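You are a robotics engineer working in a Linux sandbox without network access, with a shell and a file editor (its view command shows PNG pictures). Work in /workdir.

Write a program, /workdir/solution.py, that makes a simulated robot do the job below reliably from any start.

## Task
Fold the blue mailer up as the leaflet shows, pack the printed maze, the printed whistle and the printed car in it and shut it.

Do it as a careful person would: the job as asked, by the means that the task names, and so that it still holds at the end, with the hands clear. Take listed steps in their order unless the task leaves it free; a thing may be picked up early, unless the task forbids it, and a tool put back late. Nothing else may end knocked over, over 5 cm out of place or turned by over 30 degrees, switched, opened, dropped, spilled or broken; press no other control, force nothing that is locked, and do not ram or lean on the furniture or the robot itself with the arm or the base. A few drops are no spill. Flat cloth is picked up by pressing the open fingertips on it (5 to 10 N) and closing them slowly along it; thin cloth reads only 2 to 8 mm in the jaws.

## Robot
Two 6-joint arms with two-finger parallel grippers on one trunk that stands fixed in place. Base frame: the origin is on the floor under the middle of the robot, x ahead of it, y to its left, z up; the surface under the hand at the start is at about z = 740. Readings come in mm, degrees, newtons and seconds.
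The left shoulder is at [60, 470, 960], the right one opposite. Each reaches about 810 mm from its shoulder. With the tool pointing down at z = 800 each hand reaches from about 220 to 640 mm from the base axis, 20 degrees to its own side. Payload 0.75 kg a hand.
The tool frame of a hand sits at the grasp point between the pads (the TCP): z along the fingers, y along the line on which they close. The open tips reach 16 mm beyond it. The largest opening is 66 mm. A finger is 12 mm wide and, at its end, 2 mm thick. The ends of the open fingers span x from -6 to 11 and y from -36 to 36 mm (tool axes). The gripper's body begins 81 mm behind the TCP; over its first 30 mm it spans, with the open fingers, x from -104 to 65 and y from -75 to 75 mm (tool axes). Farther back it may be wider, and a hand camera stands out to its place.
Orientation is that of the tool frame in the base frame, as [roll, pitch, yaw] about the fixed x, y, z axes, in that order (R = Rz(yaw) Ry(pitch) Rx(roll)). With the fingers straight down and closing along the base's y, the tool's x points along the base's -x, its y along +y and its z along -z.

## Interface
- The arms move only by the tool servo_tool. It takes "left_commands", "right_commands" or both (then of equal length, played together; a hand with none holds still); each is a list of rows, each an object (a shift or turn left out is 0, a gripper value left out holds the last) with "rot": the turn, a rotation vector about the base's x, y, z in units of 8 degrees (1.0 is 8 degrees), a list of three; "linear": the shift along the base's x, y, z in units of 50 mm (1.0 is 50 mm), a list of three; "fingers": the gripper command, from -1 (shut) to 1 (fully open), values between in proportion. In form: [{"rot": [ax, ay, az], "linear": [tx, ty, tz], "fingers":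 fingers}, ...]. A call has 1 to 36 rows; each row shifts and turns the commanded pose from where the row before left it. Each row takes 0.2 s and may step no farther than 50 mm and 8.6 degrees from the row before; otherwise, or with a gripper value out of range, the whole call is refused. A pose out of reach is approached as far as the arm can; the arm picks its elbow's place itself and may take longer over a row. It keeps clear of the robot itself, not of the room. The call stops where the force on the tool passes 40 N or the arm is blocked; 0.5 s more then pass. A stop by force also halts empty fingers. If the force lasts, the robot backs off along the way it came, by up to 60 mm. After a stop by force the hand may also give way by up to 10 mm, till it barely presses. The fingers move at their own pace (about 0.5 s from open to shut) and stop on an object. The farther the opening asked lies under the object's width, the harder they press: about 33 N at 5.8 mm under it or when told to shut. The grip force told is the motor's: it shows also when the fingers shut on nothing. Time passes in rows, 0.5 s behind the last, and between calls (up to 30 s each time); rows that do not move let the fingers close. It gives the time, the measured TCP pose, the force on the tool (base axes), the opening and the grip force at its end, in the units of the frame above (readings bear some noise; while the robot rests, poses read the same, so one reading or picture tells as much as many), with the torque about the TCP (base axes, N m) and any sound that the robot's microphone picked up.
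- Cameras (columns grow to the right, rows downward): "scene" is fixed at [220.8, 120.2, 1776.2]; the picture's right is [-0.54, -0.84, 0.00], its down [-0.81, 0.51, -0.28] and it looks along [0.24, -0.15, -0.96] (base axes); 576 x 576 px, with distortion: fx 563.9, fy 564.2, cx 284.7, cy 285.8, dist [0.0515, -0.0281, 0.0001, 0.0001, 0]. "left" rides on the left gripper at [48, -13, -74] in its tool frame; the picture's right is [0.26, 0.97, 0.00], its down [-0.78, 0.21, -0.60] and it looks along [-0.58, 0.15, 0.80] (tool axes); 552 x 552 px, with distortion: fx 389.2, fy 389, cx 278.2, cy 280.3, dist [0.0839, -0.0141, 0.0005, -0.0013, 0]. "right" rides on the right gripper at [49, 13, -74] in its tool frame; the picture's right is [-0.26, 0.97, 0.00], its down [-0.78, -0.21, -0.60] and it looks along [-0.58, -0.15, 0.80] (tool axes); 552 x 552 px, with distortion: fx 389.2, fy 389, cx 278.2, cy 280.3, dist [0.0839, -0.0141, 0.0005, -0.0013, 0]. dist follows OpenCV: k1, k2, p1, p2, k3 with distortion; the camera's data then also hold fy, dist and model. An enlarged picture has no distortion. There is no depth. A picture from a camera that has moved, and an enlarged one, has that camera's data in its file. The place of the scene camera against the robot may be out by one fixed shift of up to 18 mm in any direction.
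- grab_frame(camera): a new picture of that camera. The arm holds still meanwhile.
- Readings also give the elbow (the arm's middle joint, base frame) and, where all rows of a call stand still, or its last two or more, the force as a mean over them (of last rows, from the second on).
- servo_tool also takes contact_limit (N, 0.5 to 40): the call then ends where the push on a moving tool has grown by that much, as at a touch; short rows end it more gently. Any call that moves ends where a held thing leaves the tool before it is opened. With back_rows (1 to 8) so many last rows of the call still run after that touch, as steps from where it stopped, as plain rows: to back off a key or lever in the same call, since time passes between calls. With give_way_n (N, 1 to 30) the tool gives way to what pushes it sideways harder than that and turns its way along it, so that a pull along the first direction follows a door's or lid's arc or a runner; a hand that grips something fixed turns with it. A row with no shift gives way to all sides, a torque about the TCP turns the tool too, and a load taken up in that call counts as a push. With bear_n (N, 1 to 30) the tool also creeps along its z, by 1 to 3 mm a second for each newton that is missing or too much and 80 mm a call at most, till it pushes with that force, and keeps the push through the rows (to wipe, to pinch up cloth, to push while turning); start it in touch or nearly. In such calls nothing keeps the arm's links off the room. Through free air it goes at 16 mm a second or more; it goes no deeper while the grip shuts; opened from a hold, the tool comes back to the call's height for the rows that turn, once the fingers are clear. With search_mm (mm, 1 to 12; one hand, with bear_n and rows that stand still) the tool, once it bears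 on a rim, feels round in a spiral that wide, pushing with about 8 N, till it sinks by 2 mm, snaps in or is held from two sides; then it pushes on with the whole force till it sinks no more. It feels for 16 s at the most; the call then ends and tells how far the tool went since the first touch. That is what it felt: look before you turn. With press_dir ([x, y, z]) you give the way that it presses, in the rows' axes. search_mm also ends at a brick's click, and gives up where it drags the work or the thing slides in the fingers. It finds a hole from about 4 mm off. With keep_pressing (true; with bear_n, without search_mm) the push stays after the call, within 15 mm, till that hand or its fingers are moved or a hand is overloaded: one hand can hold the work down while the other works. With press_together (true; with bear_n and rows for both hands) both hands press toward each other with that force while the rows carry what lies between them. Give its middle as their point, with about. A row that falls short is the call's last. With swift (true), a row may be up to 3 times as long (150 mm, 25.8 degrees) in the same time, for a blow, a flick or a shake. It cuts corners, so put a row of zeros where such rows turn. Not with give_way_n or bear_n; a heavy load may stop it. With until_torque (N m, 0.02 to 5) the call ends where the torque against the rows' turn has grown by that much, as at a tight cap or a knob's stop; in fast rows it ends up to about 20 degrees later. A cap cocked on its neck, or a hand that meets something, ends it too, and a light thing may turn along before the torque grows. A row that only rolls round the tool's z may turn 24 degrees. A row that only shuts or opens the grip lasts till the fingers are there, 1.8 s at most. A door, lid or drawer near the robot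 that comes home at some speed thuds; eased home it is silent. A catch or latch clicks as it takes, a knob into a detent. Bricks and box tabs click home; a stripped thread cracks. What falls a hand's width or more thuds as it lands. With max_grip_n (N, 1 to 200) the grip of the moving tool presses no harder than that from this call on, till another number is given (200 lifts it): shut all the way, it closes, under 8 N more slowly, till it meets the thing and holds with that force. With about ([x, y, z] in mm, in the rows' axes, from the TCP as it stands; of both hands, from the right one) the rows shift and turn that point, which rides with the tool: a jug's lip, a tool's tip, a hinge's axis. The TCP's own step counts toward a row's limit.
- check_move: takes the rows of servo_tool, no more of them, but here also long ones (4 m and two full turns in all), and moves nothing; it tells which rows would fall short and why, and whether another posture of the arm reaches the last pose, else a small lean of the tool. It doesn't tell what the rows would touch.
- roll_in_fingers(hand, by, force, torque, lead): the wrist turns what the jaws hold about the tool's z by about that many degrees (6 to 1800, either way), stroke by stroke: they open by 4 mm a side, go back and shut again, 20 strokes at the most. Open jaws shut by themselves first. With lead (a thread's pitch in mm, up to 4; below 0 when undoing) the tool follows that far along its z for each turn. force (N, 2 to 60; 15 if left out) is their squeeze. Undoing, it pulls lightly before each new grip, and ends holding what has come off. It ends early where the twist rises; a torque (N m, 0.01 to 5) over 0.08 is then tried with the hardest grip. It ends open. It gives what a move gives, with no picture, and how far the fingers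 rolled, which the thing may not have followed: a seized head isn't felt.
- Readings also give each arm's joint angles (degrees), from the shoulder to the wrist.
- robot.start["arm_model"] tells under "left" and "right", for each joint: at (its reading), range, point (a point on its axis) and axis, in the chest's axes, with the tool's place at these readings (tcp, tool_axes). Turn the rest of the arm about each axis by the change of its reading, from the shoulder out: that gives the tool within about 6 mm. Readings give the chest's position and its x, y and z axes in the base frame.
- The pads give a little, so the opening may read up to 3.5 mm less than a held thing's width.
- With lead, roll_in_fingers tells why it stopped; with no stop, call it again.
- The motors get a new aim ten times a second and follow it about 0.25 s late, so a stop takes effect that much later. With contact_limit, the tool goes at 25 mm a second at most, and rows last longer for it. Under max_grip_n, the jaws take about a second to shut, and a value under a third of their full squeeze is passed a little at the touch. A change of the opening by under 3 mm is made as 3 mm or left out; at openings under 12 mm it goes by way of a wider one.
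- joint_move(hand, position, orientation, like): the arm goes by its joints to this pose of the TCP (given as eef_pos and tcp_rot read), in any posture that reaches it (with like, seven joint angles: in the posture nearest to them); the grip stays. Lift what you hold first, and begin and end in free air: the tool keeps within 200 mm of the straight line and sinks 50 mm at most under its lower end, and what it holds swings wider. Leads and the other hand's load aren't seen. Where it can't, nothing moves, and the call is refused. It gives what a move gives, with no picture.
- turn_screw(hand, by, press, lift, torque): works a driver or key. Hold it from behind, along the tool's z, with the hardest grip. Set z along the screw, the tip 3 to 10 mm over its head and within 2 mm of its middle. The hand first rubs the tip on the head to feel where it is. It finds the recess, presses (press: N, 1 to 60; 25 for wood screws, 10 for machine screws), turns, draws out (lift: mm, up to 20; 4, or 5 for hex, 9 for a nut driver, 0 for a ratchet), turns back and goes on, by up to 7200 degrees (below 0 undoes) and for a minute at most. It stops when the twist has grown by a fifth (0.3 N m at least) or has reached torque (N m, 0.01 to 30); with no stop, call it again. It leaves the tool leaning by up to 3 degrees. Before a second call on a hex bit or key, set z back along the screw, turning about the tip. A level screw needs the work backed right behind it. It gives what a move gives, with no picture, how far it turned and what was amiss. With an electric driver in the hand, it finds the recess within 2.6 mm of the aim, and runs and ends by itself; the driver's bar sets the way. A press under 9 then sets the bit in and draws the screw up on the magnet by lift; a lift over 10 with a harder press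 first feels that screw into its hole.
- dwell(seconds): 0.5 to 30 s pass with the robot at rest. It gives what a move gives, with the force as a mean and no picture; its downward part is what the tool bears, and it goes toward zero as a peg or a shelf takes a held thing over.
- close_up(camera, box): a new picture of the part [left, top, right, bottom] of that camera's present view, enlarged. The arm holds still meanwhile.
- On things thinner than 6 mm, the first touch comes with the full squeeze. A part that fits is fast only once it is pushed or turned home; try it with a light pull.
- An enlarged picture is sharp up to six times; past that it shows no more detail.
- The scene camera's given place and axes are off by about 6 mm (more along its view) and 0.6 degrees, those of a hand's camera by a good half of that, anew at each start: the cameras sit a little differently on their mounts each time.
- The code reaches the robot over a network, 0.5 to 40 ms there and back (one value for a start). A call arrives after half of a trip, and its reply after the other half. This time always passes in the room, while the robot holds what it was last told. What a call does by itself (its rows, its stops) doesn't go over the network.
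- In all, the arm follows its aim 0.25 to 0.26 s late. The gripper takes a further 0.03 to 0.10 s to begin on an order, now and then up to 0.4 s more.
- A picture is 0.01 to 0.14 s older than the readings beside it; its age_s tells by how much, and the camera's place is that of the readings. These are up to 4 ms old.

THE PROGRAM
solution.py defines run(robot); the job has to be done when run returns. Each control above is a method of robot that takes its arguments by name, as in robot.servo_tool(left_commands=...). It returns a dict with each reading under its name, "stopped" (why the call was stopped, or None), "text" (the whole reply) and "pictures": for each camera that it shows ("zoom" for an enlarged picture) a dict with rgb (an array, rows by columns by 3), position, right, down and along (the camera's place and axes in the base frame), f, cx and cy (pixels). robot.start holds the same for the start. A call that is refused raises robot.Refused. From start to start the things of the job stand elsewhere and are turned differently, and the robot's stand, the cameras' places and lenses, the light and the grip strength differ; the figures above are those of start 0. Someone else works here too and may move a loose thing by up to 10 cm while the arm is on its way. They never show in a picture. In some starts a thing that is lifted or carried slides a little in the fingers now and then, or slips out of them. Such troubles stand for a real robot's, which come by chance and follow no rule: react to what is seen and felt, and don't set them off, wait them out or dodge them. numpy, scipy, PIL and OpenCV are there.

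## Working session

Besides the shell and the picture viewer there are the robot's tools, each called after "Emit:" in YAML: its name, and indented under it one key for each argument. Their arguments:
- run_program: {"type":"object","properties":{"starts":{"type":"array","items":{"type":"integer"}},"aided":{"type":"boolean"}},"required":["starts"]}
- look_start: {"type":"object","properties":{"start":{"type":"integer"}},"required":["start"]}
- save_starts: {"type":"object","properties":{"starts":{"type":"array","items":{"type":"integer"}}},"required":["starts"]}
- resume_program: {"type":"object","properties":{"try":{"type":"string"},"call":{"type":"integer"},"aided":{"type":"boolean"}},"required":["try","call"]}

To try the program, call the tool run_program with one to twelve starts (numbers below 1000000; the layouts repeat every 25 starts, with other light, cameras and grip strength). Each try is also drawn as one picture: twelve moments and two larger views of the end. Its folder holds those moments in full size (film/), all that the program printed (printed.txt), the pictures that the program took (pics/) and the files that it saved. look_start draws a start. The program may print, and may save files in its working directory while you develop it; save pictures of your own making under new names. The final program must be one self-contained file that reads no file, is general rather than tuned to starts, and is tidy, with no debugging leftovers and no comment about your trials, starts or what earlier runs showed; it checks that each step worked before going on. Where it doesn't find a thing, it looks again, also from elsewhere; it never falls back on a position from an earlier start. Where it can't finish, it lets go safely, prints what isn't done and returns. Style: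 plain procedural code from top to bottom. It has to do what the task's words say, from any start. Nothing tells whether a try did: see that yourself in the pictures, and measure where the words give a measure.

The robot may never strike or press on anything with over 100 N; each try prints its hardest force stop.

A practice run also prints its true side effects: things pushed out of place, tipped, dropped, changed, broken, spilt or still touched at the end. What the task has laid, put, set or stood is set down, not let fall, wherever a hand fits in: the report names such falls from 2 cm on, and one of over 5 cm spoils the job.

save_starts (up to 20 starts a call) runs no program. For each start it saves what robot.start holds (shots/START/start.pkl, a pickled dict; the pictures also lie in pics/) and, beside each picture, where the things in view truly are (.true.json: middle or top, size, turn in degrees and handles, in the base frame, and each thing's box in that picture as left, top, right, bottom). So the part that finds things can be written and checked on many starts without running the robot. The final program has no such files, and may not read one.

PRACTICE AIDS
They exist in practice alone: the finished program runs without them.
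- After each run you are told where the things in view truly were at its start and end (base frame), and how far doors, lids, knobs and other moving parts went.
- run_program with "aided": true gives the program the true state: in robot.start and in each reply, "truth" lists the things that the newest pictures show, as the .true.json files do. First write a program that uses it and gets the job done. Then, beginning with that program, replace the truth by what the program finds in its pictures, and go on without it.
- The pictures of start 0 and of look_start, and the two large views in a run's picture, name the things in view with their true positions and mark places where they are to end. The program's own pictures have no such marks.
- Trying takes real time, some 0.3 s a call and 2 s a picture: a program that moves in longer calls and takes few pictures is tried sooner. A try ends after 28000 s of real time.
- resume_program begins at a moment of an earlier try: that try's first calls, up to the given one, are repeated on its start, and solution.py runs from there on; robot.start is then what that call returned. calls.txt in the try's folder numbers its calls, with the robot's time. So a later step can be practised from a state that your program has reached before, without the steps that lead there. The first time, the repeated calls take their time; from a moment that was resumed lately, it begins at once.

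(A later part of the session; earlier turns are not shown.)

```bash
cd /workdir; cat model.py; cat arm.py; cat coll.py
```

```text
import numpy as np, cv2
from scipy.spatial.transform import Rotation as Rot
from scipy.optimize import least_squares
from scipy.ndimage import map_coordinates
def mirror(poly,su,sv):
    p=np.array(poly,float)*[su,sv];return p if su*sv>0 else p[::-1]
def sym(half):
    return np.array(list(half)+[(u,-v) for u,v in half[::-1]],float)
def ccw(p):
    p=np.array(p,float);q=np.roll(p,-1,0)
    return p if (p[:,0]*q[:,1]-p[:,1]*q[:,0]).sum()>0 else p[::-1]
EAR=[(62.2,89.8),(62.2,141.5),(66,145.5),(106.5,145.5),(120.5,120.5),(122.8,89.8)]
WING=[(126.7,82.2),(128.5,90),(139,109),(149,120),(166,132),(176,138.7),(213.5,138.7),(233,82.2)]
PANELS={'floor':(None,(0,0),(1,0),ccw(sym([(-59,93.2),(59,93.2)]))),
 'front':('floor',(-59,0),(0,1),ccw(sym([(-59,89.8),(-124,89.8),(-124,11),(-116.2,7.8),(-113,1)]))),
 'back':('floor',(59,0),(0,-1),ccw(sym([(59,89.8),(124,89.8)]))),
 'lid':('back',(124,0),(0,-1),ccw(sym([(124,82.2),(238.6,82.2)]))),
 'tuck':('lid',(238.6,0),(0,-1),ccw(sym([(238.6,78),(277,78),(288,75),(296,67),(299,56)])))}
for n,s in (('L',1),('R',-1)):
    PANELS['outer'+n]=('floor',(0,93.2*s),(s,0),ccw(mirror([(-60.6,93.2),(60.6,93.2),(60.6,158.4),(-60.6,158.4)],1,s)))
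    PANELS['top'+n]=('outer'+n,(0,158.4*s),(s,0),ccw(mirror([(-56.6,158.4),(56.6,158.4),(56.6,164.9),(-56.6,164.9)],1,s)))
    PANELS['inner'+n]=('top'+n,(0,164.9*s),(s,0),ccw(mirror([(-56.5,164.9),(56.5,164.9),(53.5,229.3),(-53.5,229.3)],1,s)))
    PANELS['earF'+n]=('front',(0,89.8*s),(s,0),ccw(mirror(EAR,-1,s)))
    PANELS['earB'+n]=('back',(0,89.8*s),(s,0),ccw(mirror(EAR,1,s)))
    PANELS['wing'+n]=('lid',(0,82.2*s),(s,0),ccw(mirror(WING,1,s)))
def rotv(v): return Rot.from_rotvec(v).as_matrix()
def hom(R,p):
    T=np.eye(4);T[:3,:3]=R;T[:3,3]=p;return T
def app(T,P): return np.asarray(P,float)@T[:3,:3].T+T[:3,3]
def box_frame(x,y,a,z=741.5): return hom(rotv([0,0,np.radians(a)]),[x,y,z])
def panel_frames(B,ang):
    T={}
    for n,(par,p,ax,poly) in PANELS.items():
        if par is None: T[n]=B;continue
        R=rotv(np.array([ax[0],ax[1],0.])*np.radians(ang.get(n,0)));p=np.array([p[0],p[1],0.])
        T[n]=T[par]@hom(R,p-R@p)
    return T
def inside(poly,P):
    a=poly[None];b=np.roll(poly,-1,0)[None];x=P[:,None,0];y=P[:,None,1]
    c=(a[...,1]>y)!=(b[...,1]>y)
    xi=a[...,0]+(y-a[...,1])*(b[...,0]-a[...,0])/(b[...,1]-a[...,1]+1e-12)
    return (c&(x<xi)).sum(1)%2==1
def flat_outline(step=4):
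    P=[];N=[]
    for n,(_,_,_,poly) in PANELS.items():
        for a,b in zip(poly,np.roll(poly,-1,0)):
            L=np.linalg.norm(b-a);t=(b-a)/L;k=int(L/step)
            for s in (np.arange(k)+.5)/max(k,1):
                P.append(a+s*(b-a));N.append([t[1],-t[0]])
    P=np.array(P);N=np.array(N);ok=np.ones(len(P),bool)
    for n,(_,_,_,poly) in PANELS.items():
        for d in (1,4,8): ok&=~inside(poly,P+d*N)
    ok&=~((abs(P[:,1])>228)&(abs(abs(P[:,0])-32)<14))
    return np.c_[P[ok],np.full(ok.sum(),1.5)],np.c_[N[ok],np.zeros(ok.sum())]
def cam_pose(cam): return hom(np.stack([cam['right'],cam['down'],cam['along']],1),cam['position'])
def project(cam,T,P):
    d=(np.asarray(P,float)-T[:3,3])@T[:3,:3];z=np.maximum(d[...,2],1);x=d[...,0]/z;y=d[...,1]/z
    if 'dist' in cam:
        k1,k2,p1,p2,k3=cam['dist'];r=np.minimum(x*x+y*y,2);g=1+k1*r+k2*r*r+k3*r**3
        x,y=x*g+2*p1*x*y+p2*(r+2*x*x),y*g+p1*(r+2*y*y)+2*p2*x*y
    return np.stack([cam['f']*x+cam['cx'],cam.get('fy',cam['f'])*y+cam['cy']],-1)
def blueness(rgb):
    im=cv2.GaussianBlur(rgb.astype(np.float32),(0,0),0.8);return (im[...,2]-im[...,0])/(im[...,2]+im[...,0]+20)
def sample(m,q): return map_coordinates(m,[q[...,1],q[...,0]],order=1,cval=0)
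def find_edges(bl,q,n,reach):
    s=np.arange(-reach-8,reach+8.01,0.5);v=sample(bl,q[:,None]+s[None,:,None]*n[:,None])
    thr=0.08
    cross=(v[:,:-1]>thr)&(v[:,1:]<=thr)
    ins=np.roll(v,6,1)[:,:-1]>0.13
    out=np.min([np.roll(v,-k,1)[:,:-1] for k in (6,10,14)],0)<-0.14
    good=cross&ins&out&(abs(s[:-1])<=reach)
    i=np.argmin(np.where(good,abs(s[:-1]),1e9),1);r=np.arange(len(q))
    off=s[i]+0.5*(v[r,i]-thr)/(v[r,i]-v[r,i+1]+1e-9)
    return good[r,i],off
def nudge(T,x): return T@hom(rotv(np.radians(x[3:6])),x[:3])
def fit_camera(cam,T,B,reaches=(45,30,15,8,4,3)):
    P,N=flat_outline();P=app(B,P);N=N@B[:3,:3].T;bl=blueness(cam['rgb']);x=np.zeros(6)
    for reach in reaches:
        C=nudge(T,x);q=project(cam,C,P);t=project(cam,C,P+np.cross(N,[0,0,1]))-q;n=np.c_[t[:,1],-t[:,0]];n/=np.linalg.norm(n,axis=1)[:,None]+1e-9
        n*=np.sign(((project(cam,C,P+N)-q)*n).sum(1))[:,None]
        ok,off=find_edges(bl,q,n,reach);ok&=((P-C[:3,3])@C[:3,2]>30)
        m=q[ok]+off[ok,None]*n[ok]
        f=lambda x:np.r_[((project(cam,nudge(T,x),P[ok])-m)*n[ok]).sum(1),x[:3]/20,x[3:]/6]
        r=least_squares(f,x,loss='cauchy',f_scale=max(reach/5,0.7));x=r.x
    return nudge(T,x),dict(P=P[ok],m=m,n=n[ok],res=r.fun[:-6],cov=np.linalg.inv(r.jac.T@r.jac))
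def draw(cam,C,B,ang={},col=(0,255,255),im=None,z=1.5):
    if im is None: im=cam['rgb'][...,::-1].copy()
    for n,T in panel_frames(B,ang).items():
        poly=PANELS[n][3];d=np.concatenate([np.linspace(a,b,8) for a,b in zip(poly,np.roll(poly,-1,0))])
        W=app(T,np.c_[d,np.full(len(d),z)]);ok=(W-C[:3,3])@C[:3,2]>20;q=np.clip(project(cam,C,W),-3000,3000)
        for i in range(len(q)-1):
            if ok[i] and ok[i+1]: cv2.line(im,tuple((q[i]*8).astype(int)),tuple((q[i+1]*8).astype(int)),col,1,cv2.LINE_AA,3)
    return im
import numpy as np
from model import *
SIDE={'left':1,'right':-1}
UPPER,BEND,FORE,HAND,TIP=305.94,11.31,300.0,200.0,16.0
LIMITS=np.array([[-175,175],[-104,70],[2,178],[-175,175],[-105,126],[-175,175]],float)
def ry(a):
    c,s=np.cos(np.radians(a)),np.sin(np.radians(a));return np.array([[c,0,s],[0,1,0],[-s,0,c]])
def rz(a):
    c,s=np.cos(np.radians(a)),np.sin(np.radians(a));return np.array([[c,-s,0],[s,c,0],[0,0,1]])
def unit(v):
    v=np.array(v,float);return v/np.linalg.norm(v)
def frame(z,x):
    z=unit(z);x=np.array(x,float);x=unit(x-z*(x@z));return np.stack([x,np.cross(z,x),z],1)
def fk(h,q,links=False):
    s=SIDE[h];A=rz(-s*q[0]);sh=np.array([60,470.*s,960])
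    el=sh+(A@ry(q[1]+BEND))[:,2]*UPPER;F=A@ry(q[1]+q[2]);wr=el+F[:,2]*FORE
    R=F@rz(-s*q[3])@ry(q[4])@rz(-s*q[5]);T=hom(R,wr+R[:,2]*HAND)
    return (T,el,wr) if links else T
def ik(h,T,near):
    s=SIDE[h];w=T[:3,3]-T[:3,2]*HAND-[60,470.*s,960];r=np.hypot(w[0],w[1]);d=np.hypot(r,w[2])
    az=np.degrees(np.arctan2(w[1],w[0]));d=min(d,UPPER+FORE-0.5)
    a=np.degrees(np.arccos((UPPER**2+d*d-FORE**2)/(2*UPPER*d)));b=np.degrees(np.arccos((FORE**2+d*d-UPPER**2)/(2*FORE*d)))
    e=np.degrees(np.arctan2(r,w[2]));q2=e-a-BEND;q3=e+b-q2
    M=(rz(az)@ry(q2+q3)).T@T[:3,:3];out=[]
    for k in (1,-1):
        q5=k*np.degrees(np.arccos(np.clip(M[2,2],-1,1)));q4=np.degrees(np.arctan2(k*M[1,2],k*M[0,2]));q6=np.degrees(np.arctan2(k*M[2,1],-k*M[2,0]))
        out.append(np.array([-s*az,q2,q3,-s*q4,q5,-s*q6]))
    if near is None: return out[0]
    return min(out,key=lambda q:abs(q-near).sum())
def jacobian(h,q,along=TIP):
    s=SIDE[h];T,el,wr=fk(h,q,True);A=rz(-s*q[0]);F=A@ry(q[1]+q[2]);sh=np.array([60,470.*s,960])
    axes=np.array([[0,0,-s],A[:,1],A[:,1],-s*F[:,2],(F@rz(-s*q[3]))[:,1],-s*T[:3,2]])
    return np.cross(axes,T[:3,3]+along*T[:3,2]-np.array([sh,sh,el,wr,wr,wr]))/1000,axes
def gravity(h,q):
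    T,el,wr=fk(h,q,True);J,axes=jacobian(h,q,-90);sh=np.array([60,470.*SIDE[h],960])
    g=J[:,2].copy();g[1]+=np.cross(axes[1],el+wr/2+sh/2-2*sh)[2]/1000;g[2]+=np.cross(axes[2],(wr-el)/2)[2]/1000
    return 8.83*g
PLAY=np.array([.17,1.13,.55,.2,.3,.2]);SAG=np.array([0,.18,.08,.55,0,0]);KP=np.array([1.9,4.2,4.0,.6,1.3,.3])
import numpy as np
from scipy.spatial import cKDTree
from arm import *
def loft(secs,step=6):
    P=[]
    for a,b in zip(secs,secs[1:]):
        for t in np.linspace(0,1,int((b[0]-a[0])/step)+2):
            d,x0,x1,y0,y1=np.array(a)*(1-t)+np.array(b)*t
            X=np.linspace(x0,x1,int(abs(x1-x0)/step)+2);Y=np.linspace(y0,y1,int(abs(y1-y0)/step)+2)
            P+=[(x,y,-d) for i,x in enumerate(X) for j,y in enumerate(Y) if t in(0,1) or i in(0,len(X)-1) or j in(0,len(Y)-1)]
    return np.array(P)
FING=loft([(0,-5,6,0,2),(50,-24,15,5,24),(72,-32,25,7,26.5),(90,-25,20,5,27)],4)
def blk(d0,d1,*a): return loft([(d0,*a),(d1,*a)])
PARTS=dict(rail=blk(90,118,-22,18,-77,77),housing=np.r_[blk(110,157,-120,-65,-25,25),blk(118,150,-65,-22,-20,20)],body=blk(118,216,-30,28,-32,32))
CUBE=np.r_[blk(84,110,37,61,-12,12),blk(98,108,18,37,-4,4)]
def parts(h,q,w):
    T,el,wr=fk(h,q,True);T=T@hom(np.eye(3),[0,0,TIP]);f=FING+[0,w/2,0]
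    D={k:app(T,v) for k,v in dict(PARTS,cube=CUBE+[0,-13*SIDE[h],0],finger=np.r_[f,f*[1,-1,1]]).items()}
    z=unit(el-wr);R=frame(z,[0.1,0.2,1]);D['forearm']=app(hom(R,wr),[(30*np.cos(a),30*np.sin(a),l) for a in np.arange(0,6.28,.35) for l in range(-25,300,12)])
    return D
def poly_dist(poly,P):
    a=poly[None];e=np.roll(poly,-1,0)[None]-a;d=P[:,None,:2]-a;t=np.clip((d*e).sum(2)/(e*e).sum(2),0,1)
    r=np.linalg.norm(d-t[...,None]*e,axis=2).min(1)*~inside(poly,P);return np.hypot(r,P[:,2])-1.5
def clear(h,q,w,qo,wo,F,skip=()):
    D=parts(h,q,w);O=parts('left' if h=='right' else 'right',qo,wo);names=[k for k in O for _ in O[k]];tree=cKDTree(np.concatenate(list(O.values())));out={}
    for k,P in D.items():
        d,i=tree.query(P,distance_upper_bound=15);j=d.argmin()
        if d[j]<15: out[k+'/other.'+names[i[j]]]=d[j]
        t=np.hypot(np.maximum(P[:,0]-175,0),np.maximum(abs(P[:,2]-860)-30,0)).min()
        if t<12: out[k+'/trunk']=t
        if k!='finger':
            if P[:,2].min()<748: out[k+'/table']=P[:,2].min()-740
            for n,T in F.items():
                Q=app(np.linalg.inv(T),P);Q=Q[abs(Q[:,2])<8]
                if len(Q) and n not in skip:
                    t=poly_dist(PANELS[n][3],Q).min()
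                    if t<5: out[k+'/'+n]=t
    return out
```

```bash
cd /workdir; cat dev.py; cat head.py; cat mk.sh res.sh
```

```text
import sys,pickle,json,os
import numpy as np
from arm import *
from coll import clear
np.set_printoptions(precision=1,suppress=True,linewidth=220)
S={};OUT=[None]
class Abort(Exception): pass
def say(*a):
    if OUT[0] is None: OUT[0]=open('out.txt','w')
    print(*a,file=OUT[0],flush=True)
def read_pose(h):
    o=S['o'];return hom(Rot.from_euler('xyz',o[h+'_tcp_rot'],degrees=True).as_matrix(),o[h+'_eef_pos'])
def joints(h): return ik(h,read_pose(h),np.array(S['o'][h+'_joint angles'])[[0,1,3,4,5,6]])
TIPT=hom(np.eye(3),[0,0,TIP])
def tip(h): return fk(h,joints(h)+S['cal'][h][:6])@TIPT
def begin(robot,start=None,resume=None):
    if resume:
        d,n=resume;L=pickle.load(open(f'/workdir/runs/{d}/log.pkl','rb'));S.update([l for l in L if l['n']==n][0]['state'])
        S.update(robot=robot,log=[],n=n);return
    S.update(robot=robot,o=robot.start,log=[],n=0,scene={k:v for k,v in robot.start['pictures']['scene'].items() if k!='rgb'},truth={})
    S['cal']=pickle.load(open(f'/workdir/cal_{start}.pkl','rb'));S['cmd']={h:read_pose(h) for h in SIDE};S['goal']={h:tip(h) for h in SIDE};note(robot.start)
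    for k in ('dir','q','push','bias'): S[k]={h:np.zeros(6) for h in SIDE}
def note(o):
    for t in o.get('truth',[]): S['truth'][t['name']]=dict(t,n=S['n'])
def snap():
    import copy
    return copy.deepcopy({k:({a:b for a,b in v.items() if a not in('pictures','truth')} if k=='o' else v) for k,v in S.items() if k not in('robot','log')})
def call(name,after=None,**k):
    o=getattr(S['robot'],name)(**k);S['n']+=1;note(o)
    if 'left_eef_pos' in o: S['o']=o
    if after: after(o)
    S['log'].append(dict(n=S['n'],name=name,k=k,read={a:b for a,b in S['o'].items() if a not in('pictures','truth')},state=snap()))
    return o
def save(): pickle.dump(S['log'],open('log.pkl','wb'))
CEN={'front':(-91.5,0),'back':(91.5,0),'lid':(181.4,0),'tuck':(267.6,0),'floor':(0,0)}
for n,s in (('L',1),('R',-1)):
    for a,c in (('outer',(0,126)),('top',(0,161.8)),('inner',(0,197)),('earF',(-90.2,116.2)),('earB',(90.2,116.2)),('wing',(182,106.3))): CEN[a+n]=(c[0],c[1]*s)
def box():
    T=S['truth'];t=T['blue mailer'];F=panel_frames(np.eye(4),ang())
    N=[(a,b) for a,b in [(' '+a,b) for a,b in SHORT.items()]+[('','floor')] if 'blue mailer'+a in T and T['blue mailer'+a]['n']==t['n'] and b not in('lid','tuck','wingL','wingR')]
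    P=np.array([app(F[b],[*CEN[b],0])[:2] for a,b in N]);Q=np.array([T['blue mailer'+a]['centre'][:2] for a,b in N])
    p,q=P-P.mean(0),Q-Q.mean(0);a=np.arctan2((p[:,0]*q[:,1]-p[:,1]*q[:,0]).sum(),(p*q).sum())
    if len(N)<5: return box_frame(*t['centre'][:2],t['yaw']+90,740)
    return box_frame(*(Q.mean(0)-rz(np.degrees(a))[:2,:2]@P.mean(0)),np.degrees(a),740)
SHORT={'front wall':'front','back wall':'back','lid':'lid','tuck flap':'tuck'}
for n,s in (('left','L'),('right','R')):
    for a,b in (('outer wall','outer'),('wall top','top'),('inner wall','inner'),('front ear','earF'),('back ear','earB'),('lid wing','wing')): SHORT[n+' '+a]=b+s
def angles(fresh=False): return {b:int(S['truth']['blue mailer '+a]['now']) for a,b in SHORT.items() if 'blue mailer '+a in S['truth'] and (not fresh or S['truth']['blue mailer '+a]['n']==S['n'])}
def blend(A,B,t): return hom(rotv(Rot.from_matrix(B[:3,:3]@A[:3,:3].T).as_rotvec()*t)@A[:3,:3],A[:3,3]+t*(B[:3,3]-A[:3,3]))
def gap(A,B): return np.linalg.norm(A[:3,3]-B[:3,3]),np.degrees(Rot.from_matrix(B[:3,:3]@A[:3,:3].T).magnitude())
def dense(A,way,step,turn=6):
    out=[]
    for B in way:
        d,a=gap(A,B);n=max(1,int(np.ceil(max(d/step,a/turn)-1e-6)));out+=[blend(A,B,(i+1)/n) for i in range(n)];A=B
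    return out
def sync(h,T):
    q=ik(h,T@np.linalg.inv(TIPT),joints(h))-S['cal'][h][:6];N=fk(h,q)
    def after(o):
        S['cmd'][h]=N;S['goal'][h]=tip(h);S['dir'][h]=np.zeros(6);S['q'][h]=joints(h)+S['cal'][h][:6];S['push'][h]=np.zeros(3)
    return call('joint_move',after,hand=h,position=N[:3,3].tolist(),orientation=Rot.from_matrix(N[:3,:3]).as_euler('xyz',degrees=True).tolist(),like=np.insert(q,2,0).tolist())
def ikp(h,T): return ik(h,T@np.linalg.inv(TIPT),None)
def jdense(h,way,step,turn):
    out=[];q=S['q'][h]
    for T in way:
        r=ikp(h,T);P=[fk(h,q+t*(r-q))@TIPT for t in np.linspace(0,1,13)];g=np.array([gap(a,b) for a,b in zip(P,P[1:])]).max(0)*12
        n=max(1,int(np.ceil(max(g[0]/step,g[1]/turn,abs(r-q).max()/9))));out+=[fk(h,q+(i+1)/n*(r-q))@TIPT for i in range(n)];q=r
    return out
def move(left=None,right=None,step=25,fl=None,fr=None,turn=5,pl=None,pr=None,learn=False,joint=False,**k):
    W={h:jdense(h,w,30,6) if joint else dense(S['goal'][h],w,step,turn) for h,w in (('left',left),('right',right)) if w is not None};F={'left':fl,'right':fr};PU={'left':pl,'right':pr}
    n=max(len(w) for w in W.values())
    for h in W: W[h]+=[W[h][-1]]*(n-len(W[h]))
    for i in range(0,n,36):
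        R={};C={};bad={};FR=panel_frames(box()@shift(z=1.5),ang())
        for m in range(i,min(i+36,n)):
            if m%2==0 or m==n-1:
                Q={g:ikp(g,W[g][m]) if g in W else joints(g)+S['cal'][g][:6] for g in SIDE}
                for h in W:
                    wd=lambda g:S['o'][g+'_width'] if F[g] is None or callable(F[g]) or m<2 else 33*(F[g]+1)
                    for a,b in clear(h,Q[h],wd(h),Q[other(h)],wd(other(h)),FR).items(): bad[h[0]+'.'+a]=min(b,bad.get(h[0]+'.'+a,99))
        if bad: say('  close',S['n']+1,' '.join('%s=%.0f'%kv for kv in bad.items()))
        if any(b<4 and ('other' in a or 'trunk' in a or 'table' in a) for a,b in bad.items()): raise Abort()
        for h in W:
            q0=S['q'][h];c=S['cmd'][h];R[h+'_commands']=[];d=S['dir'][h].copy()
            for m,T in enumerate(W[h][i:i+36]):
                q=ikp(h,T)
                if gap(fk(h,q)@TIPT,T)[0]>1 or (q<LIMITS[:,0]).any() or (q>LIMITS[:,1]).any(): say('UNREACHABLE',h,T[:3,3],q);raise Abort()
                if abs(q[4])<12: say('near singular',h,q);raise Abort()
                d=np.clip(d+(q-q0)/0.08,-1,1);q0=q
                f=np.zeros(3) if PU[h] is None else np.array(PU[h](T) if callable(PU[h]) else PU[h],float)
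                N=fk(h,q-S['cal'][h][:6]+PLAY*d+SAG*gravity(h,q)+S['bias'][h]+jacobian(h,q)[0]@f/KP)
                dd,aa=gap(c,N)
                if dd>49 or aa>8.4: N=blend(c,N,min(49/(dd+1e-9),8.4/(aa+1e-9)))
                r=dict(linear=((N[:3,3]-c[:3,3])/50).tolist(),rot=(np.degrees(Rot.from_matrix(N[:3,:3]@c[:3,:3].T).as_rotvec())/8).tolist())
                if F[h] is not None: r['fingers']=float(F[h](i+m,n) if callable(F[h]) else F[h])
                R[h+'_commands'].append(r);c=N
            C[h]=(c,T,d,q0,f)
        def after(o):
            for h in W:
                S['cmd'][h],S['goal'][h],S['dir'][h],S['q'][h],S['push'][h]=C[h]
                if o['stopped']: S['cmd'][h],S['goal'][h],S['q'][h]=read_pose(h),tip(h),joints(h)+S['cal'][h][:6]
                elif learn: S['bias'][h]=S['bias'][h]+0.7*(S['q'][h]-joints(h)-S['cal'][h][:6])
        o=call('servo_tool',after,**R,**k)
        if o['stopped']:
            say('STOP',o['stopped'])
            if 'contact_limit' not in k: raise Abort()
            break
    return o
def home(fl=-1,fr=-1):
    for h,s in SIDE.items(): sync(h,hom(frame([0,0,-1],[-1,0,0]),[350,250*s,950]))
    move([S['goal']['left']],[S['goal']['right']],fl=fl,fr=fr)
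def pose(p,z,x,B=None):
    return (box() if B is None else B)@hom(frame(z,x),p)
def show(tag,h,B=None):
    o=S['o'];Bi=np.linalg.inv(box() if B is None else B);T=Bi@tip(h);G=Bi@S['goal'][h];t=S['truth']['blue mailer']
    snd=[l for l in o['text'].split('\n') if 'sound' in l or 'heard' in l]
    I=lambda v:','.join('%.0f'%a for a in v);old=S.setdefault('shown',{});new=dict(angles(True),box=I(t['centre']+[t['yaw']+90,t['tilt']]))
    say(S['n'],tag,h[0],'e',I(T[:3,3]-G[:3,3]),'F',I(Bi[:3,:3]@o[h+'_ft_force']),'w%.0f'%o[h+'_width'],' '.join(f'{a}={b}' for a,b in new.items() if (b!=old.get(a) if a=='box' else abs(b-old.get(a,0))>1) and not old.update({a:b})),*snd)
def zoom(P=None,half=190):
    if P is None: P=app(box(),[30,0,40])
    cam=S['scene'];c=project(cam,cam_pose(cam),P);r=half*cam['f']/np.linalg.norm(np.array(P)-cam['position'])
    c=np.clip(c,r,575-r)
    return call('close_up',camera='scene',box=[int(c[0]-r),int(c[1]-r),int(c[0]+r),int(c[1]+r)])
def look(h): return call('grab_frame',camera=h)
def sd(a): return np.sin(np.radians(a))
def cd(a): return np.cos(np.radians(a))
def ang():
    T={b:S['truth']['blue mailer '+a] for a,b in SHORT.items() if 'blue mailer '+a in S['truth']};A={b:t['now'] for b,t in T.items()}
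    for w in ('front','back','outerL','outerR'):
        kids=[k for k in T if k!=w and w in chain(k) and T[k]['n']>T[w]['n']] if w in T else []
        if kids:
            t=S['truth']['blue mailer'];B=box_frame(*t['centre'][:2],t['yaw']+90,741.5)
            r=least_squares(lambda x:np.concatenate([app(panel_frames(B,dict(A,**{w:x[0]}))[k],[*CEN[k],0])-T[k]['centre'] for k in kids]),[A[w]]).x[0]
            if abs(r-A[w])>3: A[w]=r
    return A
def chain(k): return [] if k is None else [k]+chain(PANELS[k][0])
def pan(name,a,B=None):
    return panel_frames((box() if B is None else B)@hom(np.eye(3),[0,0,1.5]),a)[name]
def shift(x=0,y=0,z=0): return hom(np.eye(3),[x,y,z])
def lower(T,w=66): return T@shift(y=np.sign(T[2,1])*w/2)

def go1(h,way,f=None,p=None,**k): return move(**{h:way,'f'+h[0]:f,'p'+h[0]:p},**k)
def wait(t): return call('dwell',seconds=t)
def up(T,d): return shift(z=d)@T
def back(T,d): return T@shift(z=-d)
def other(h): return 'left' if h=='right' else 'right'
def lean(h,t,fwd=0): return rotv([0,np.radians(fwd),0])@[0,-SIDE[h]*sd(t),-cd(t)]
def hold(h,T,force=16):
    fly(h,up(T,90),-1);go1(h,[up(T,12)],step=15);go1(h,[up(T,2)],step=4);go1(h,[up(T,2)],p=[0,0,-force])
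def unhold(h,d=90):
    go1(h,[up(S['goal'][h],10)],step=5);go1(h,[up(S['goal'][h],d)])

def fly(h,T,f=None):
    sys.path.insert(0,'/workdir/tools');import plan as PL
    B=box();s=SIDE[h];g=other(h);tree=PL.cKDTree(app(B,PL.cloud(ang(),PANELS)));ot=PL.cKDTree(np.concatenate(list(PL.coll.parts(g,joints(g)+S['cal'][g][:6],S['o'][g+'_width']).values())))
    H=np.concatenate(PL.hand(h,max(S['o'][h+'_width'],0 if f is None else 33*(f+1))))
    def gapof(T):
        q=ikp(h,T);F,el,wr=fk(h,q,True)
        if gap(F@TIPT,T)[0]>1 or (q<LIMITS[:,0]).any() or (q>LIMITS[:,1]).any() or q[4]<12: return -50
        P=app(T,H);arm=np.linspace(wr,el,12)
        return min(tree.query(P,distance_upper_bound=40)[0].min(),ot.query(P,distance_upper_bound=40)[0].min(),tree.query(arm)[0].min()-33,ot.query(arm)[0].min()-33,P[:,2].min()-740,np.hypot(np.maximum(P[:,0]-175,0),np.maximum(abs(P[:,2]-860)-30,0)).min(),40)
    A=S['goal'][h];need=min(22,gapof(A)-2,gapof(T)-2);best=None
    D=[shift(a,s*b,c) for a,b,c in ((0,0,0),(0,60,40),(-50,60,60),(0,130,70),(-50,140,100),(0,200,100),(-100,260,60))]
    for i,j in sorted(((i,j) for i in range(7) for j in range(7)),key=sum):
        way=([D[i]@A] if i else [])+([D[j]@T] if j else [])+[T]
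        if min(gapof(W) for W in way)<0: continue
        c=99
        for W in jdense(h,way,25,8):
            c=min(c,gapof(W))
            if best and c<=best[0]: break
        if best is None or c>best[0]: best=(c,way)
        if c>=need: break
    if best is None: say('no way',h,gapof(A),gapof(T),ikp(h,T));raise Abort()
    if best[0]<10: say('  fly gap %.0f'%best[0])
    if best[0]<4: raise Abort()
    return go1(h,best[1],f=f,joint=True)
def park(h,f=None): return fly(h,hom(frame([0,0,-1],[-1,0,0]),[380,330*SIDE[h],930]),f)
def orient(s,out,fwd,yaw):
    t=np.hypot(out,fwd)+1e-9;d=np.array([-fwd,s*out,0])/t
    return rotv(np.cross([0,0,1],d)*np.radians(t))@frame([0,0,-1],[cd(yaw),-s*sd(yaw),0])
def at(h,p,o,B=None): return (box() if B is None else B)@hom(orient(SIDE[h],*o),np.array(p,float)*[1,SIDE[h],1])
import sys;sys.path.insert(0,'/workdir')
from dev import *
def run(robot):
    try: go(robot)
    except Abort: zoom()
    finally: save()
#!/bin/bash
cat "$@" > /workdir/solution.py
#!/bin/bash
cd /workdir; d=$(ls -d runs/* | tail -1); echo $d; cat $d/out.txt | cut -c1-${W:-230} | tail -${N:-80}
f=$(ls $d/pics/*.png | grep -v '/000_' | tail -${P:-12}); [ -n "$f" ] && python3 tools/mont.py view/a.png ${C:-4} ${Z:-420} $f
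```

```bash
cd /workdir; cat exp/s4.py
```

```text
Z=np.array([0,0,1.]);V=np.array([0,1.,0]);U=np.array([1.,0,0])
def drag(goal,pts):
    B=box();G=box_frame(*goal,740)
    P=lambda B,h,z:pose([*pts[h],z],lean(h,20),[-1,0,0],B)
    move(*[[P(B,h,70)] for h in SIDE],fl=-1,fr=-1,joint=True);move(*[[P(B,h,12)] for h in SIDE],step=15);move(*[[P(B,h,2)] for h in SIDE],step=4)
    f=[0,0,-6];move(*[[P(B,h,2)] for h in SIDE],pl=f,pr=f)
    F={h:f+5*unit(P(G,h,2)[:3,3]-P(B,h,2)[:3,3]) for h in SIDE}
    move(*[[P(blend(B,G,t),h,2) for t in np.linspace(0,1,9)[1:]] for h in SIDE],pl=F['left'],pr=F['right'],step=8);show('drag','right')
    move(*[[P(G,h,10),P(G,h,70)] for h in SIDE],step=12)
def pry(h,root,d,L,top,N=7,x=(-1,0,0),t=15,dwell=5):
    B=box();d=np.array([*d,0.]);root=np.array([*root,0.]);R=B[:3,:3]
    e=lambda a:d*cd(a)+Z*sd(a)
    P=lambda r,a=0,z=.5:lower(pose(root+r*e(a)+Z*z,-d*sd(t)-Z*cd(t),x,B))
    fly(h,P(L+8,0,70),1);go1(h,[P(L+7,0,8)],step=12);go1(h,[P(L+7,0,1)],step=3);go1(h,[P(L-2)],step=2)
    go1(h,[P(L-2)],p=R@(-d*N/2));go1(h,[P(L-2)],p=R@(-d*N));show('in',h)
    A=np.linspace(0,top,4)
    for a0,a1 in zip(A,A[1:]):
        go1(h,[P(L-2,a) for a in np.linspace(a0,a1,5)[1:]],step=4,p=R@(-e((a0+a1)/2)*N));show('up',h)
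    wait(dwell);show('waited',h)
    go1(h,[P(L,top)],step=8);go1(h,[P(L+15,top)],step=8);show('off',h)
def jaw(p,z,n,xhint,B,w=66):
    z=unit(z);y=unit(n-z*(n@z));x=np.cross(y,z)
    if x@xhint<0: x=-x
    return pose(np.array(p)+y*w/2,z,x,B)
def lidpose(B):
    er=lambda a:U*cd(a)+Z*sd(a);n=lambda a:Z*cd(a)-U*sd(a)
    return lambda a,v,e=25,dn=0,r=130:jaw([59,v,1.5]+r*er(a)+(dn-2)*n(a),V*cd(e)-Z*sd(e),n(min(a,100)),-er(min(a,100)),B)
def back1():
    h='right';B=box();P=lidpose(B)
    fly(h,P(0,-165,33,50),1);go1(h,[P(0,-160,33,10)],step=12);go1(h,[P(0,-135,33,8),P(0,-115,33,7)],step=4);show('under',h)
    go1(h,[P(4,-105,33),P(8,-95,33,-3),P(14,-85,28,-6)],step=4);show('lift',h)
    go1(h,[P(a,-75) for a in np.linspace(14,90,16)[1:]],step=10);show('arc',h);wait(20)
    go1(h,[P(a,-75) for a in (75,60,45)],step=12);go1(h,[P(43,-180)],step=15);show('off',h)
def back2(top=149):
    h='right';B=box();P=lidpose(B);a0=ang()['back']
    fly(h,up(P(a0-8,-190),60),1);go1(h,[P(a0-8,-180)],step=15);go1(h,[P(a0-8,-72)],step=12);show('under',h)
    for a0,a1 in ((a0-8,100),(100,top)):
        go1(h,[P(a,-72,r=np.interp(a,[50,100],[130,88])) for a in np.linspace(a0,a1,12)[1:]],step=12);show('arc',h)
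    wait(25);show('held',h)
    go1(h,[P(a,-74,r=88) for a in (130,115,100,88,82)],step=12);go1(h,[P(82,-190,r=88)],step=15);show('off',h)
def wallpose(root,d,L,x,t0=10,t1=25,lap=14,W=66):
    B=box();d=np.array([*d,0.]);root=np.array([*root,1.5])
    e=lambda a:d*cd(a)+Z*sd(a);n=lambda a:Z*cd(a)-d*sd(a)
    def P(a,out=0,dz=0):
        t=np.interp(a,[30,100],[t0,t1]);w=d*sd(t+6)+Z*cd(t+6)
        k=w if a<84-t else e(a)
        p=root+L*e(a)-1.5*n(a)-lap*k+out*d+dz*Z;p[2]=max(p[2],6)
        return lower(pose(p,-d*sd(t)-Z*cd(t),x,B),W)
    return P,lambda a,f=2.5:B[:3,:3]@n(a)*f
def arc(h,P,F,A,tag='arc',step=6):
    for a,b in zip(A,A[1:]): go1(h,[P(c) for c in np.linspace(a,b,int(abs(b-a)/5)+2)[1:]],step=step,p=None if F is None else F((a+b)/2));show(tag,h)
def pry2(h,root,d,L,top,N=7,x=(-1,0,0),t=15,H=25,c=.5,dwell=3,quiet=False):
    B=box();d=np.array([*d,0.]);root=np.array([*root,0.]);R=B[:3,:3];g=other(h);G=S['goal'][g]
    e=lambda a:d*cd(a)+Z*sd(a)
    P=lambda r,a=0,z=.5:lower(pose(root+r*e(a)+Z*z,-d*sd(t)-Z*cd(t),x,B))
    fly(h,P(L+8,0,50),1);go1(h,[P(L+7,0,8)],step=12);go1(h,[P(L+6,0,0)],step=3,p=-2*Z);go1(h,[P(L-2,0,0)],step=2,p=-2*Z)
    for k in (.7,): move(**{h:[P(L-2,0,0)]*2,g:[G]*2,'p'+h[0]:R@(-d*N*k-2*Z),'p'+g[0]:R@(d*N*k*c-Z*H)})
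    show('in N=%g H=%g c=%g t=%g'%(N,H,c,t),h)
    root3=app(B,root);go1(h,[P(L-2,a) for a in np.linspace(0,top,9)[1:]],step=9,p=lambda T:N*unit(root3-(T@shift(y=-np.sign(T[2,1])*33))[:3,3]));show('up',h)
    wait(dwell)
    move(**{h:[P(L,top)],g:[G],'p'+g[0]:-Z*H},step=8);go1(h,[P(L+15,top)],step=8);show('off',h)
def ear(h,e,top=152,dwell=20,Zs=(28,17,12),r=43):
    B=box();name='ear'+('B' if e>0 else 'F')+h[0].upper();a0=-22
    def P(a,z,out=0):
        o=(50,np.interp(a,[20,130],[-10,10]),np.interp(a,[100,135],[20,0])) if e>0 else (50,np.interp(a,[110,150],[10,3]),160)
        return at(h,np.array([e*59,89.8,z])+r*np.array([-e*sd(a),cd(a),0])+(5+out)*np.array([e*cd(a),sd(a),0]),o,B)
    zz=lambda a:np.interp(a,[60,top],Zs[:2])
    fly(h,up(back(P(a0,Zs[0],10),70),10),-1);go1(h,[P(a0,Zs[0],10)],step=12)
    A=[a0,50,100,top]
    for a,b in zip(A,A[1:]):
        go1(h,[P(c,zz(c)) for c in np.linspace(a,b,6)[1:]],step=6);show('ear%d'%b,h)
    wait(dwell);show('held',h);go1(h,[P(a,z) for a,z in zip(np.linspace(top,.55*top,5),np.linspace(*Zs[1:],5))],step=8);go1(h,[back(P(.55*top,Zs[2]+3,3),90)],step=15);show('off',h)
def front_ear(h,top=142,dwell=20,z=14,r=42,w=24):
    s=SIDE[h];B=box();a0=ang()['front']
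    rad=lambda a:np.array([sd(a),s*cd(a),0]);n=lambda a:np.array([-cd(a),s*sd(a),0])
    def P(a,out=0):
        b=min(a,115);return pose(np.array([-59-z*cd(a0),s*89.8,z])+r*rad(a)+(2+out)*n(a)-w/2*n(b),-Z,rad(b),B)
    e0=ang()['earF'+h[0].upper()];fly(h,up(P(e0,10),75),w/33-1);go1(h,[P(e0,10)],step=12)
    arc(h,P,None,[e0,50,top],'earF')
    wait(dwell);arc(h,P,None,[top,.5*top]);go1(h,[up(P(.5*top),75)],step=15);show('off',h)
def side1(h):
    s=SIDE[h];B=box();d=s*V;root=np.array([-10,s*93.2,1.5])
    e=lambda a:d*cd(a)+Z*sd(a);n=lambda a:Z*cd(a)-d*sd(a)
    T=lambda p,el,w=66:pose(p+w/2*n(el),-e(el),-U,B)
    Q=lambda w,z,el=35:T(np.array([-10,s*(93.2+w),z]),el)
    go1(h,[Q(160,30,50)],step=10);go1(h,[Q(155,12)],step=8);go1(h,[Q(142,7),Q(125,6),Q(95,8)],step=4);show('under',h)
    go1(h,[Q(80,10),Q(68,14),Q(58,18)],step=4);show('lift',h)
    P=lambda a:T(root+57*e(a)-2.5*n(a),np.interp(a,[18,90],[35,50]))
    arc(h,P,lambda a:B[:3,:3]@n(a)*2,[20,45,70,90])
    wait(15);arc(h,P,None,[90,48]);go1(h,[back(P(48),90)],step=15);show('off',h)
def side2(h):
    s=SIDE[h];B=box();d=s*V
    def P(w,z,t,width): return pose(np.array([-12,s*(93.2+w),z])+width/2*(d*cd(t)-Z*sd(t)),-d*sd(t)-Z*cd(t),U+d*np.clip(w/200,0,.35),B)
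    fly(h,P(105,130,8,66),1);go1(h,[P(100,88,10,66)],step=12)
    go1(h,[P(78,86,12,66),P(50,92,12,66),P(25,100,12,66),P(0,104,12,66)],step=6);show('up',h)
    C=lambda g,r:(-3-r*sd(g)-1.5*cd(g)*0,66.7+r*cd(g))
    for G in ((15,30,45),(60,75,90),):
        go1(h,[P(*C(g,38+g/9),12-g/22,66) for g in G],step=6);show('curl',h)
    for g,width in ((105,56),(120,50),(135,42),(150,32),(162,23),(172,16)):
        w,z=C(g,48);go1(h,[P(w-2,z,8 if g<160 else 3,width)],step=4,f=width/33-1);show('pinch%d'%g,h)
    T=pose([-12,s*90,16],-Z,U,B);go1(h,[T],step=3);go1(h,[T]*4,f=-1,p=[0,0,-8],max_grip_n=15);show('shut',h)
    go1(h,[T]*3,p=[0,0,-14]);show('down',h)
    go1(h,[T]*3,f=0,max_grip_n=200);show('open',h);go1(h,[up(T,100)])

def nip(h,e,dwell=30):
    s=SIDE[h];B=box()
    if e<0: z,x,zt,uo=[sd(4),0,-cd(4)],-s*V,30,-62.5
    else: z,x,zt,uo=[sd(12)*cd(25),-s*cd(12)*cd(25),-sd(25)],-Z,36,63
    def P(v,w):
        R=frame(z,x);y=R[:,1]*np.sign(R[0,1])*-e;return pose(np.array([uo,s*v,zt])+y*w/2,z,x,B)
    fly(h,back(P(150,40),70),40/33-1);go1(h,[P(150,40)],step=12)
    go1(h,[P(100,40)],step=6);show('nip',h);go1(h,[P(68,40)],step=4);show('nip',h)
    for v,w in ((62,34),(60,28)): go1(h,[P(v,w)]*2,f=w/33-1);show('nip',h)
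    zoom(app(B,[e*40,s*80,40]),130);wait(dwell)
    go1(h,[P(68,40)],f=40/33-1);go1(h,[P(120,40)],step=6);go1(h,[back(P(120,40),70)],step=15);show('off',h)
def front():
    h='right'
    hold('left',at('left',[0,32,0],(32,5,-20)),25)
    pry2('right',(-59,-40),(-1,0),65,42,9,(0,1,0),9,25,.5)
    P,F=wallpose((-59,-52),(-1,0),65,(0,1,0),10,15);a0=ang()['front']
    go1(h,[P(a0,12)],step=8);arc(h,P,F,[a0,50,90]);arc(h,P,None,[90,33])
    unhold('left',110);hold('left',at('left',[30,150,0],(30,0,180)),24)
    P,F=wallpose((-59,-20),(-1,0),65,(-.35,1,0),W=40);go1(h,[P(33,6)]*3,step=6,f=40/33-1);arc(h,P,F,[33,70,105,145]);go1(h,[P(150)],p=[0,0,-10])
    wait(25);show('held',h);arc(h,P,None,[150,76]);go1(h,[up(P(74),50)],step=12);show('off',h);park(h,-1)

def hold3(h,force=22):
    T=at(h,[-48,45,2],(8,-5,102));fly(h,up(T,95),1);go1(h,[up(T,12)],step=15);go1(h,[up(T,2)],step=4);go1(h,[up(T,2)],p=[0,0,-force]);show('hold',h)

def nip2(h,e,top=156,dwell=15):
    B=box();s=SIDE[h]
    def P(a,out=0,gap=None):
        I=lambda A,V:np.interp(a,A,V)
        o=(I([85,150],[65,68]),I([110,150],[10,22]),I([55,150],[-110,-126])) if e>0 else (32,0,95)
        z=I([20,150],[41,37]) if e>0 else I([20,150],[28,22]);r=I([55,120],[44,31 if e>0 else 36])
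        p=np.array([e*59,s*89.8,z])+r*np.array([-e*sd(a),s*cd(a),0])+(I([55,85],[5,3])+out)*np.array([e*cd(a),s*sd(a),0])
        R=orient(s,*o);y=R[:,1]*np.sign(R[0,1])*e
        w=min(60,(60.5+(I([85,112,128,140],[20,8,0,-1.5]) if gap is None else gap)-e*p[0])/(e*y[0])) if a>=85 else 60
        return B@hom(R,p+w/2*y),w
    def run(A,tag,**k):
        W=[P(a,**k) for a in A];go1(h,[w[0] for w in W],f=lambda i,n:W[min(i,len(W)-1)][1]/33-1,step=40,turn=8);show(tag,h)
    flick(h,e);T=P(45,6)[0];fly(h,back(T,80),60/33-1);go1(h,[T],step=12)
    run(np.linspace(45,110,12),'ear110');run(np.linspace(110,top,12),'eartop')
    wait(dwell);show('held',h);zoom(app(B,[e*40,s*80,40]),130)
    run([top]*3,'open',gap=8);run(np.linspace(top,85,10),'out',gap=10);go1(h,[back(P(85,4,10)[0],100)],step=15);show('off',h)

def flick(h,e,top=102):
    B=box()
    def P(a,out=0):
        o=(45,np.interp(a,[20,100],[-10,0]),20) if e>0 else (45,10,160)
        return at(h,np.array([e*59,89.8,np.interp(a,[40,top],[17,14])])+47*np.array([-e*sd(a),cd(a),0])+(5+out)*np.array([e*cd(a),sd(a),0]),o,B)
    fly(h,back(P(-24,10),70),-1);go1(h,[P(-24,10)],step=12)
    for a,b in ((-24,20),(20,55),(55,top)): go1(h,[P(c) for c in np.linspace(a,b,6)[1:]],step=6);show('flick%d'%b,h)
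    wait(5);go1(h,[P(a) for a in np.linspace(top,50,5)]+[back(P(50,4),70)],step=10);show('off',h)
def nudge_walls(h):
    B=box();P=lambda u:at(h,[u,118,125],(75,-10,110),B)
    fly(h,back(P(108),50),-1);go1(h,[P(108),P(56)],step=8);show('nudgeB',h);go1(h,[P(85),back(P(85),60)],step=12);show('off',h)
    P=lambda u:at(h,[u,62,45],(10,20,150),B)
    fly(h,back(P(-84),50),-1);go1(h,[P(-84)],step=12);go1(h,[P(-62)],step=4);show('nudgeF',h);go1(h,[P(-75),back(P(-75),60)],step=12);show('off',h)

def hold_top(h,force=10,u=-10):
    T=at(h,[u,90,69],(55,0,180));fly(h,up(T,50),-1);go1(h,[up(T,8)],step=12);go1(h,[T],step=4);go1(h,[T]*2,p=[0,0,-force]);show('top',h)
def tuck(h,top=115,r=38):
    B=box();s=SIDE[h];A=ang()
    def P(a,v=60):
        F=pan('tuck',dict(A,tuck=a),B);return F@hom(frame([0,-s,0],[1,0,0]),[238.6+r,s*v,0])
    fly(h,P(0,130),0);go1(h,[P(0,60)],step=10);go1(h,[P(0)]*4,f=-1);show('grip',h)
    for a,b in ((0,40),(40,80),(80,top)): go1(h,[P(c) for c in np.linspace(a,b,7)[1:]],turn=7);show('tuck',h)
    wait(3);go1(h,[P(c) for c in np.linspace(top,.55*top,7)[1:]],turn=7);go1(h,[P(.55*top)]*3,f=0);go1(h,[P(.55*top,130)],step=15);show('off',h)
def wing(h,top=160,dwell=15):
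    B=box();s=SIDE[h];A=ang();name='wing'+h[0].upper()
    def P(a,out=0):
        F=pan(name,dict(A,**{name:a}),B);p=app(np.linalg.inv(B)@F,[124+50,s*(82.2+44),-5-out])
        return B@hom(orient(s,np.interp(a,[60,160],[75,60]),np.interp(a,[0,60,160],[-10,0,40]),0),p)
    a0=A[name]-15
    fly(h,back(P(a0,5),70),-1);go1(h,[P(a0,5)],step=12)
    for a,b in ((a0,45),(45,100),(100,top)): go1(h,[P(c) for c in np.linspace(a,b,7)[1:]],step=7);show('wing%d'%b,h)
    wait(dwell);show('held',h);go1(h,[P(c) for c in np.linspace(top,85,7)[1:]],step=9);go1(h,[back(P(85),70)],step=15);show('off',h)

def hold4(h,force=20):
    T=at(h,[-66,20,2],(8,0,90));fly(h,up(T,95),1);go1(h,[up(T,12)],step=15);go1(h,[up(T,2)],step=4);go1(h,[up(T,2)],p=[0,0,-force]);show('hold',h)
def wing(h,top=160,dwell=15):
    B=box();s=SIDE[h];A=ang();name='wing'+h[0].upper()
    def P(a,out=0):
        F=pan(name,dict(A,**{name:a}),B);p=app(np.linalg.inv(B)@F,[124+50,s*(82.2+44),-5-out])
        return B@hom(orient(s,70,np.interp(a,[0,160],[10,25]),0),p)
    a0=A[name]-15
    fly(h,back(P(a0,5),70),-1);go1(h,[P(a0,5)],step=12)
    for a,b in ((a0,30),(30,60),(60,100),(100,top)): go1(h,[P(c) for c in np.linspace(a,b,7)[1:]],step=7);show('wing%d'%b,h)
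    wait(dwell);show('held',h);go1(h,[P(c) for c in np.linspace(top,85,7)[1:]],step=9);go1(h,[back(P(85),70)],step=15);show('off',h)
def tuck(h,top=115,r=42,t=40):
    B=box();s=SIDE[h];A=ang()
    def P(a,out=0):
        F=pan('tuck',dict(A,tuck=a),B);return back(F@hom(frame([-sd(t),-s*cd(t),0],[1,0,0]),[238.6+r,s*57,0]),out)
    fly(h,P(0,60),0);go1(h,[P(0)],step=10);go1(h,[P(0)]*4,f=-1);show('grip',h)
    for a,b in ((0,40),(40,80),(80,top)): go1(h,[P(c) for c in np.linspace(a,b,7)[1:]],turn=7);show('tuck',h)
    wait(3);go1(h,[P(c) for c in np.linspace(top,.55*top,7)[1:]],turn=7);go1(h,[P(.55*top)]*3,f=0);go1(h,[P(.55*top,60)],step=15);show('off',h)

def close(h,s0=25,v=15):
    B=box();s=SIDE[h];A=ang();Bi=np.linalg.inv(B)
    def P(l,t,out=0):
        p=app(Bi@pan('tuck',dict(A,lid=l,tuck=t),B),[238.6+s0,s*v,-2-out])
        return B@hom(orient(s,np.interp(l+t,[60,170],[40,20]),np.interp(l+t,[60,170],[15,50]),-90),p)
    t0=A['tuck'];fly(h,back(P(0,t0,10),30),-1);go1(h,[P(0,t0,3)],step=10)
    W=[(0,t0),(0,95),(15,105),(35,112),(52,113),(70,111)]
    for a,b in zip(W,W[1:]): go1(h,[P(*c) for c in np.linspace(a,b,5)[1:]],step=5);show('close%d,%d'%b,h)
    go1(h,[P(70,111,25)],step=5);show('off',h);zoom(app(B,[0,0,60]),150)
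def shut(h):
    B=box();s=SIDE[h];A=ang();Bi=np.linalg.inv(B)
    P=lambda l,out=0:B@hom(orient(s,20,20,-90),app(Bi@pan('lid',dict(A,lid=l),B),[124+90,s*10,-2-out]))
    go1(h,[up(S['goal'][h],60),P(A['lid'],25)],step=12)
    for l in (80,88): go1(h,[P(c) for c in np.linspace(l-10,l,4)],step=4);show('shut%d'%l,h)
    go1(h,[P(90)]*2,p=[0,0,-6]);show('press',h);wait(20);go1(h,[P(90,60)],step=8);show('off',h)

def hold4(h,force=20):
    P=lambda u,z:at(h,[u,20,z],(8,0,90));fly(h,P(-105,110),1);go1(h,[P(-100,82),P(-76,80),P(-74,14)],step=15);go1(h,[P(-74,4)],step=4);go1(h,[P(-74,4)],p=[0,0,-force]);show('hold',h)
def unhold4(h):
    P=lambda u,z:at(h,[u,20,z],(8,0,90));go1(h,[P(-74,14)],step=5);go1(h,[P(-76,80),P(-100,82),P(-105,110)],step=15);park(h)

def close(h,rho=107,w=44,v=0,out=15):
    B=box();s=SIDE[h];A=ang();Bi=np.linalg.inv(B);H=app(Bi@pan('back',A,B),[124,s*v,0])
    def P(psi,r=rho,w=w,th=None,rear=False):
        R=orient(s,out,np.interp(psi,[21,87],[0,25]) if th is None else th,90);y=R[:,1]*np.sign(R[0,1])
        return B@hom(R,H+r*np.array([-sd(psi),0,cd(psi)])+(-1 if rear else 1)*w/2*y)
    f=w/33-1
    fly(h,up(P(22),65),f);go1(h,[up(P(22),30)],step=12);go1(h,[P(22)],step=5);show('fold',h)
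    for a,b in ((22,40),(40,60),(60,75),(75,86)): go1(h,[P(c) for c in np.linspace(a,b,5)[1:]],step=6);show('close%d'%b,h)
    Q=lambda l:P(l-1.5,76,66,np.interp(l,[70,90],[25,10]),True)
    go1(h,[Q(71)]*3,f=1,step=5);show('open',h)
    for l in (80,88): go1(h,[Q(c) for c in np.linspace(l-8,l,4)],step=4);show('shut%d'%l,h)
    go1(h,[Q(90)]*2,p=[0,0,-6]);show('press',h);wait(20);go1(h,[up(Q(90),70)],step=8);show('off',h)
```

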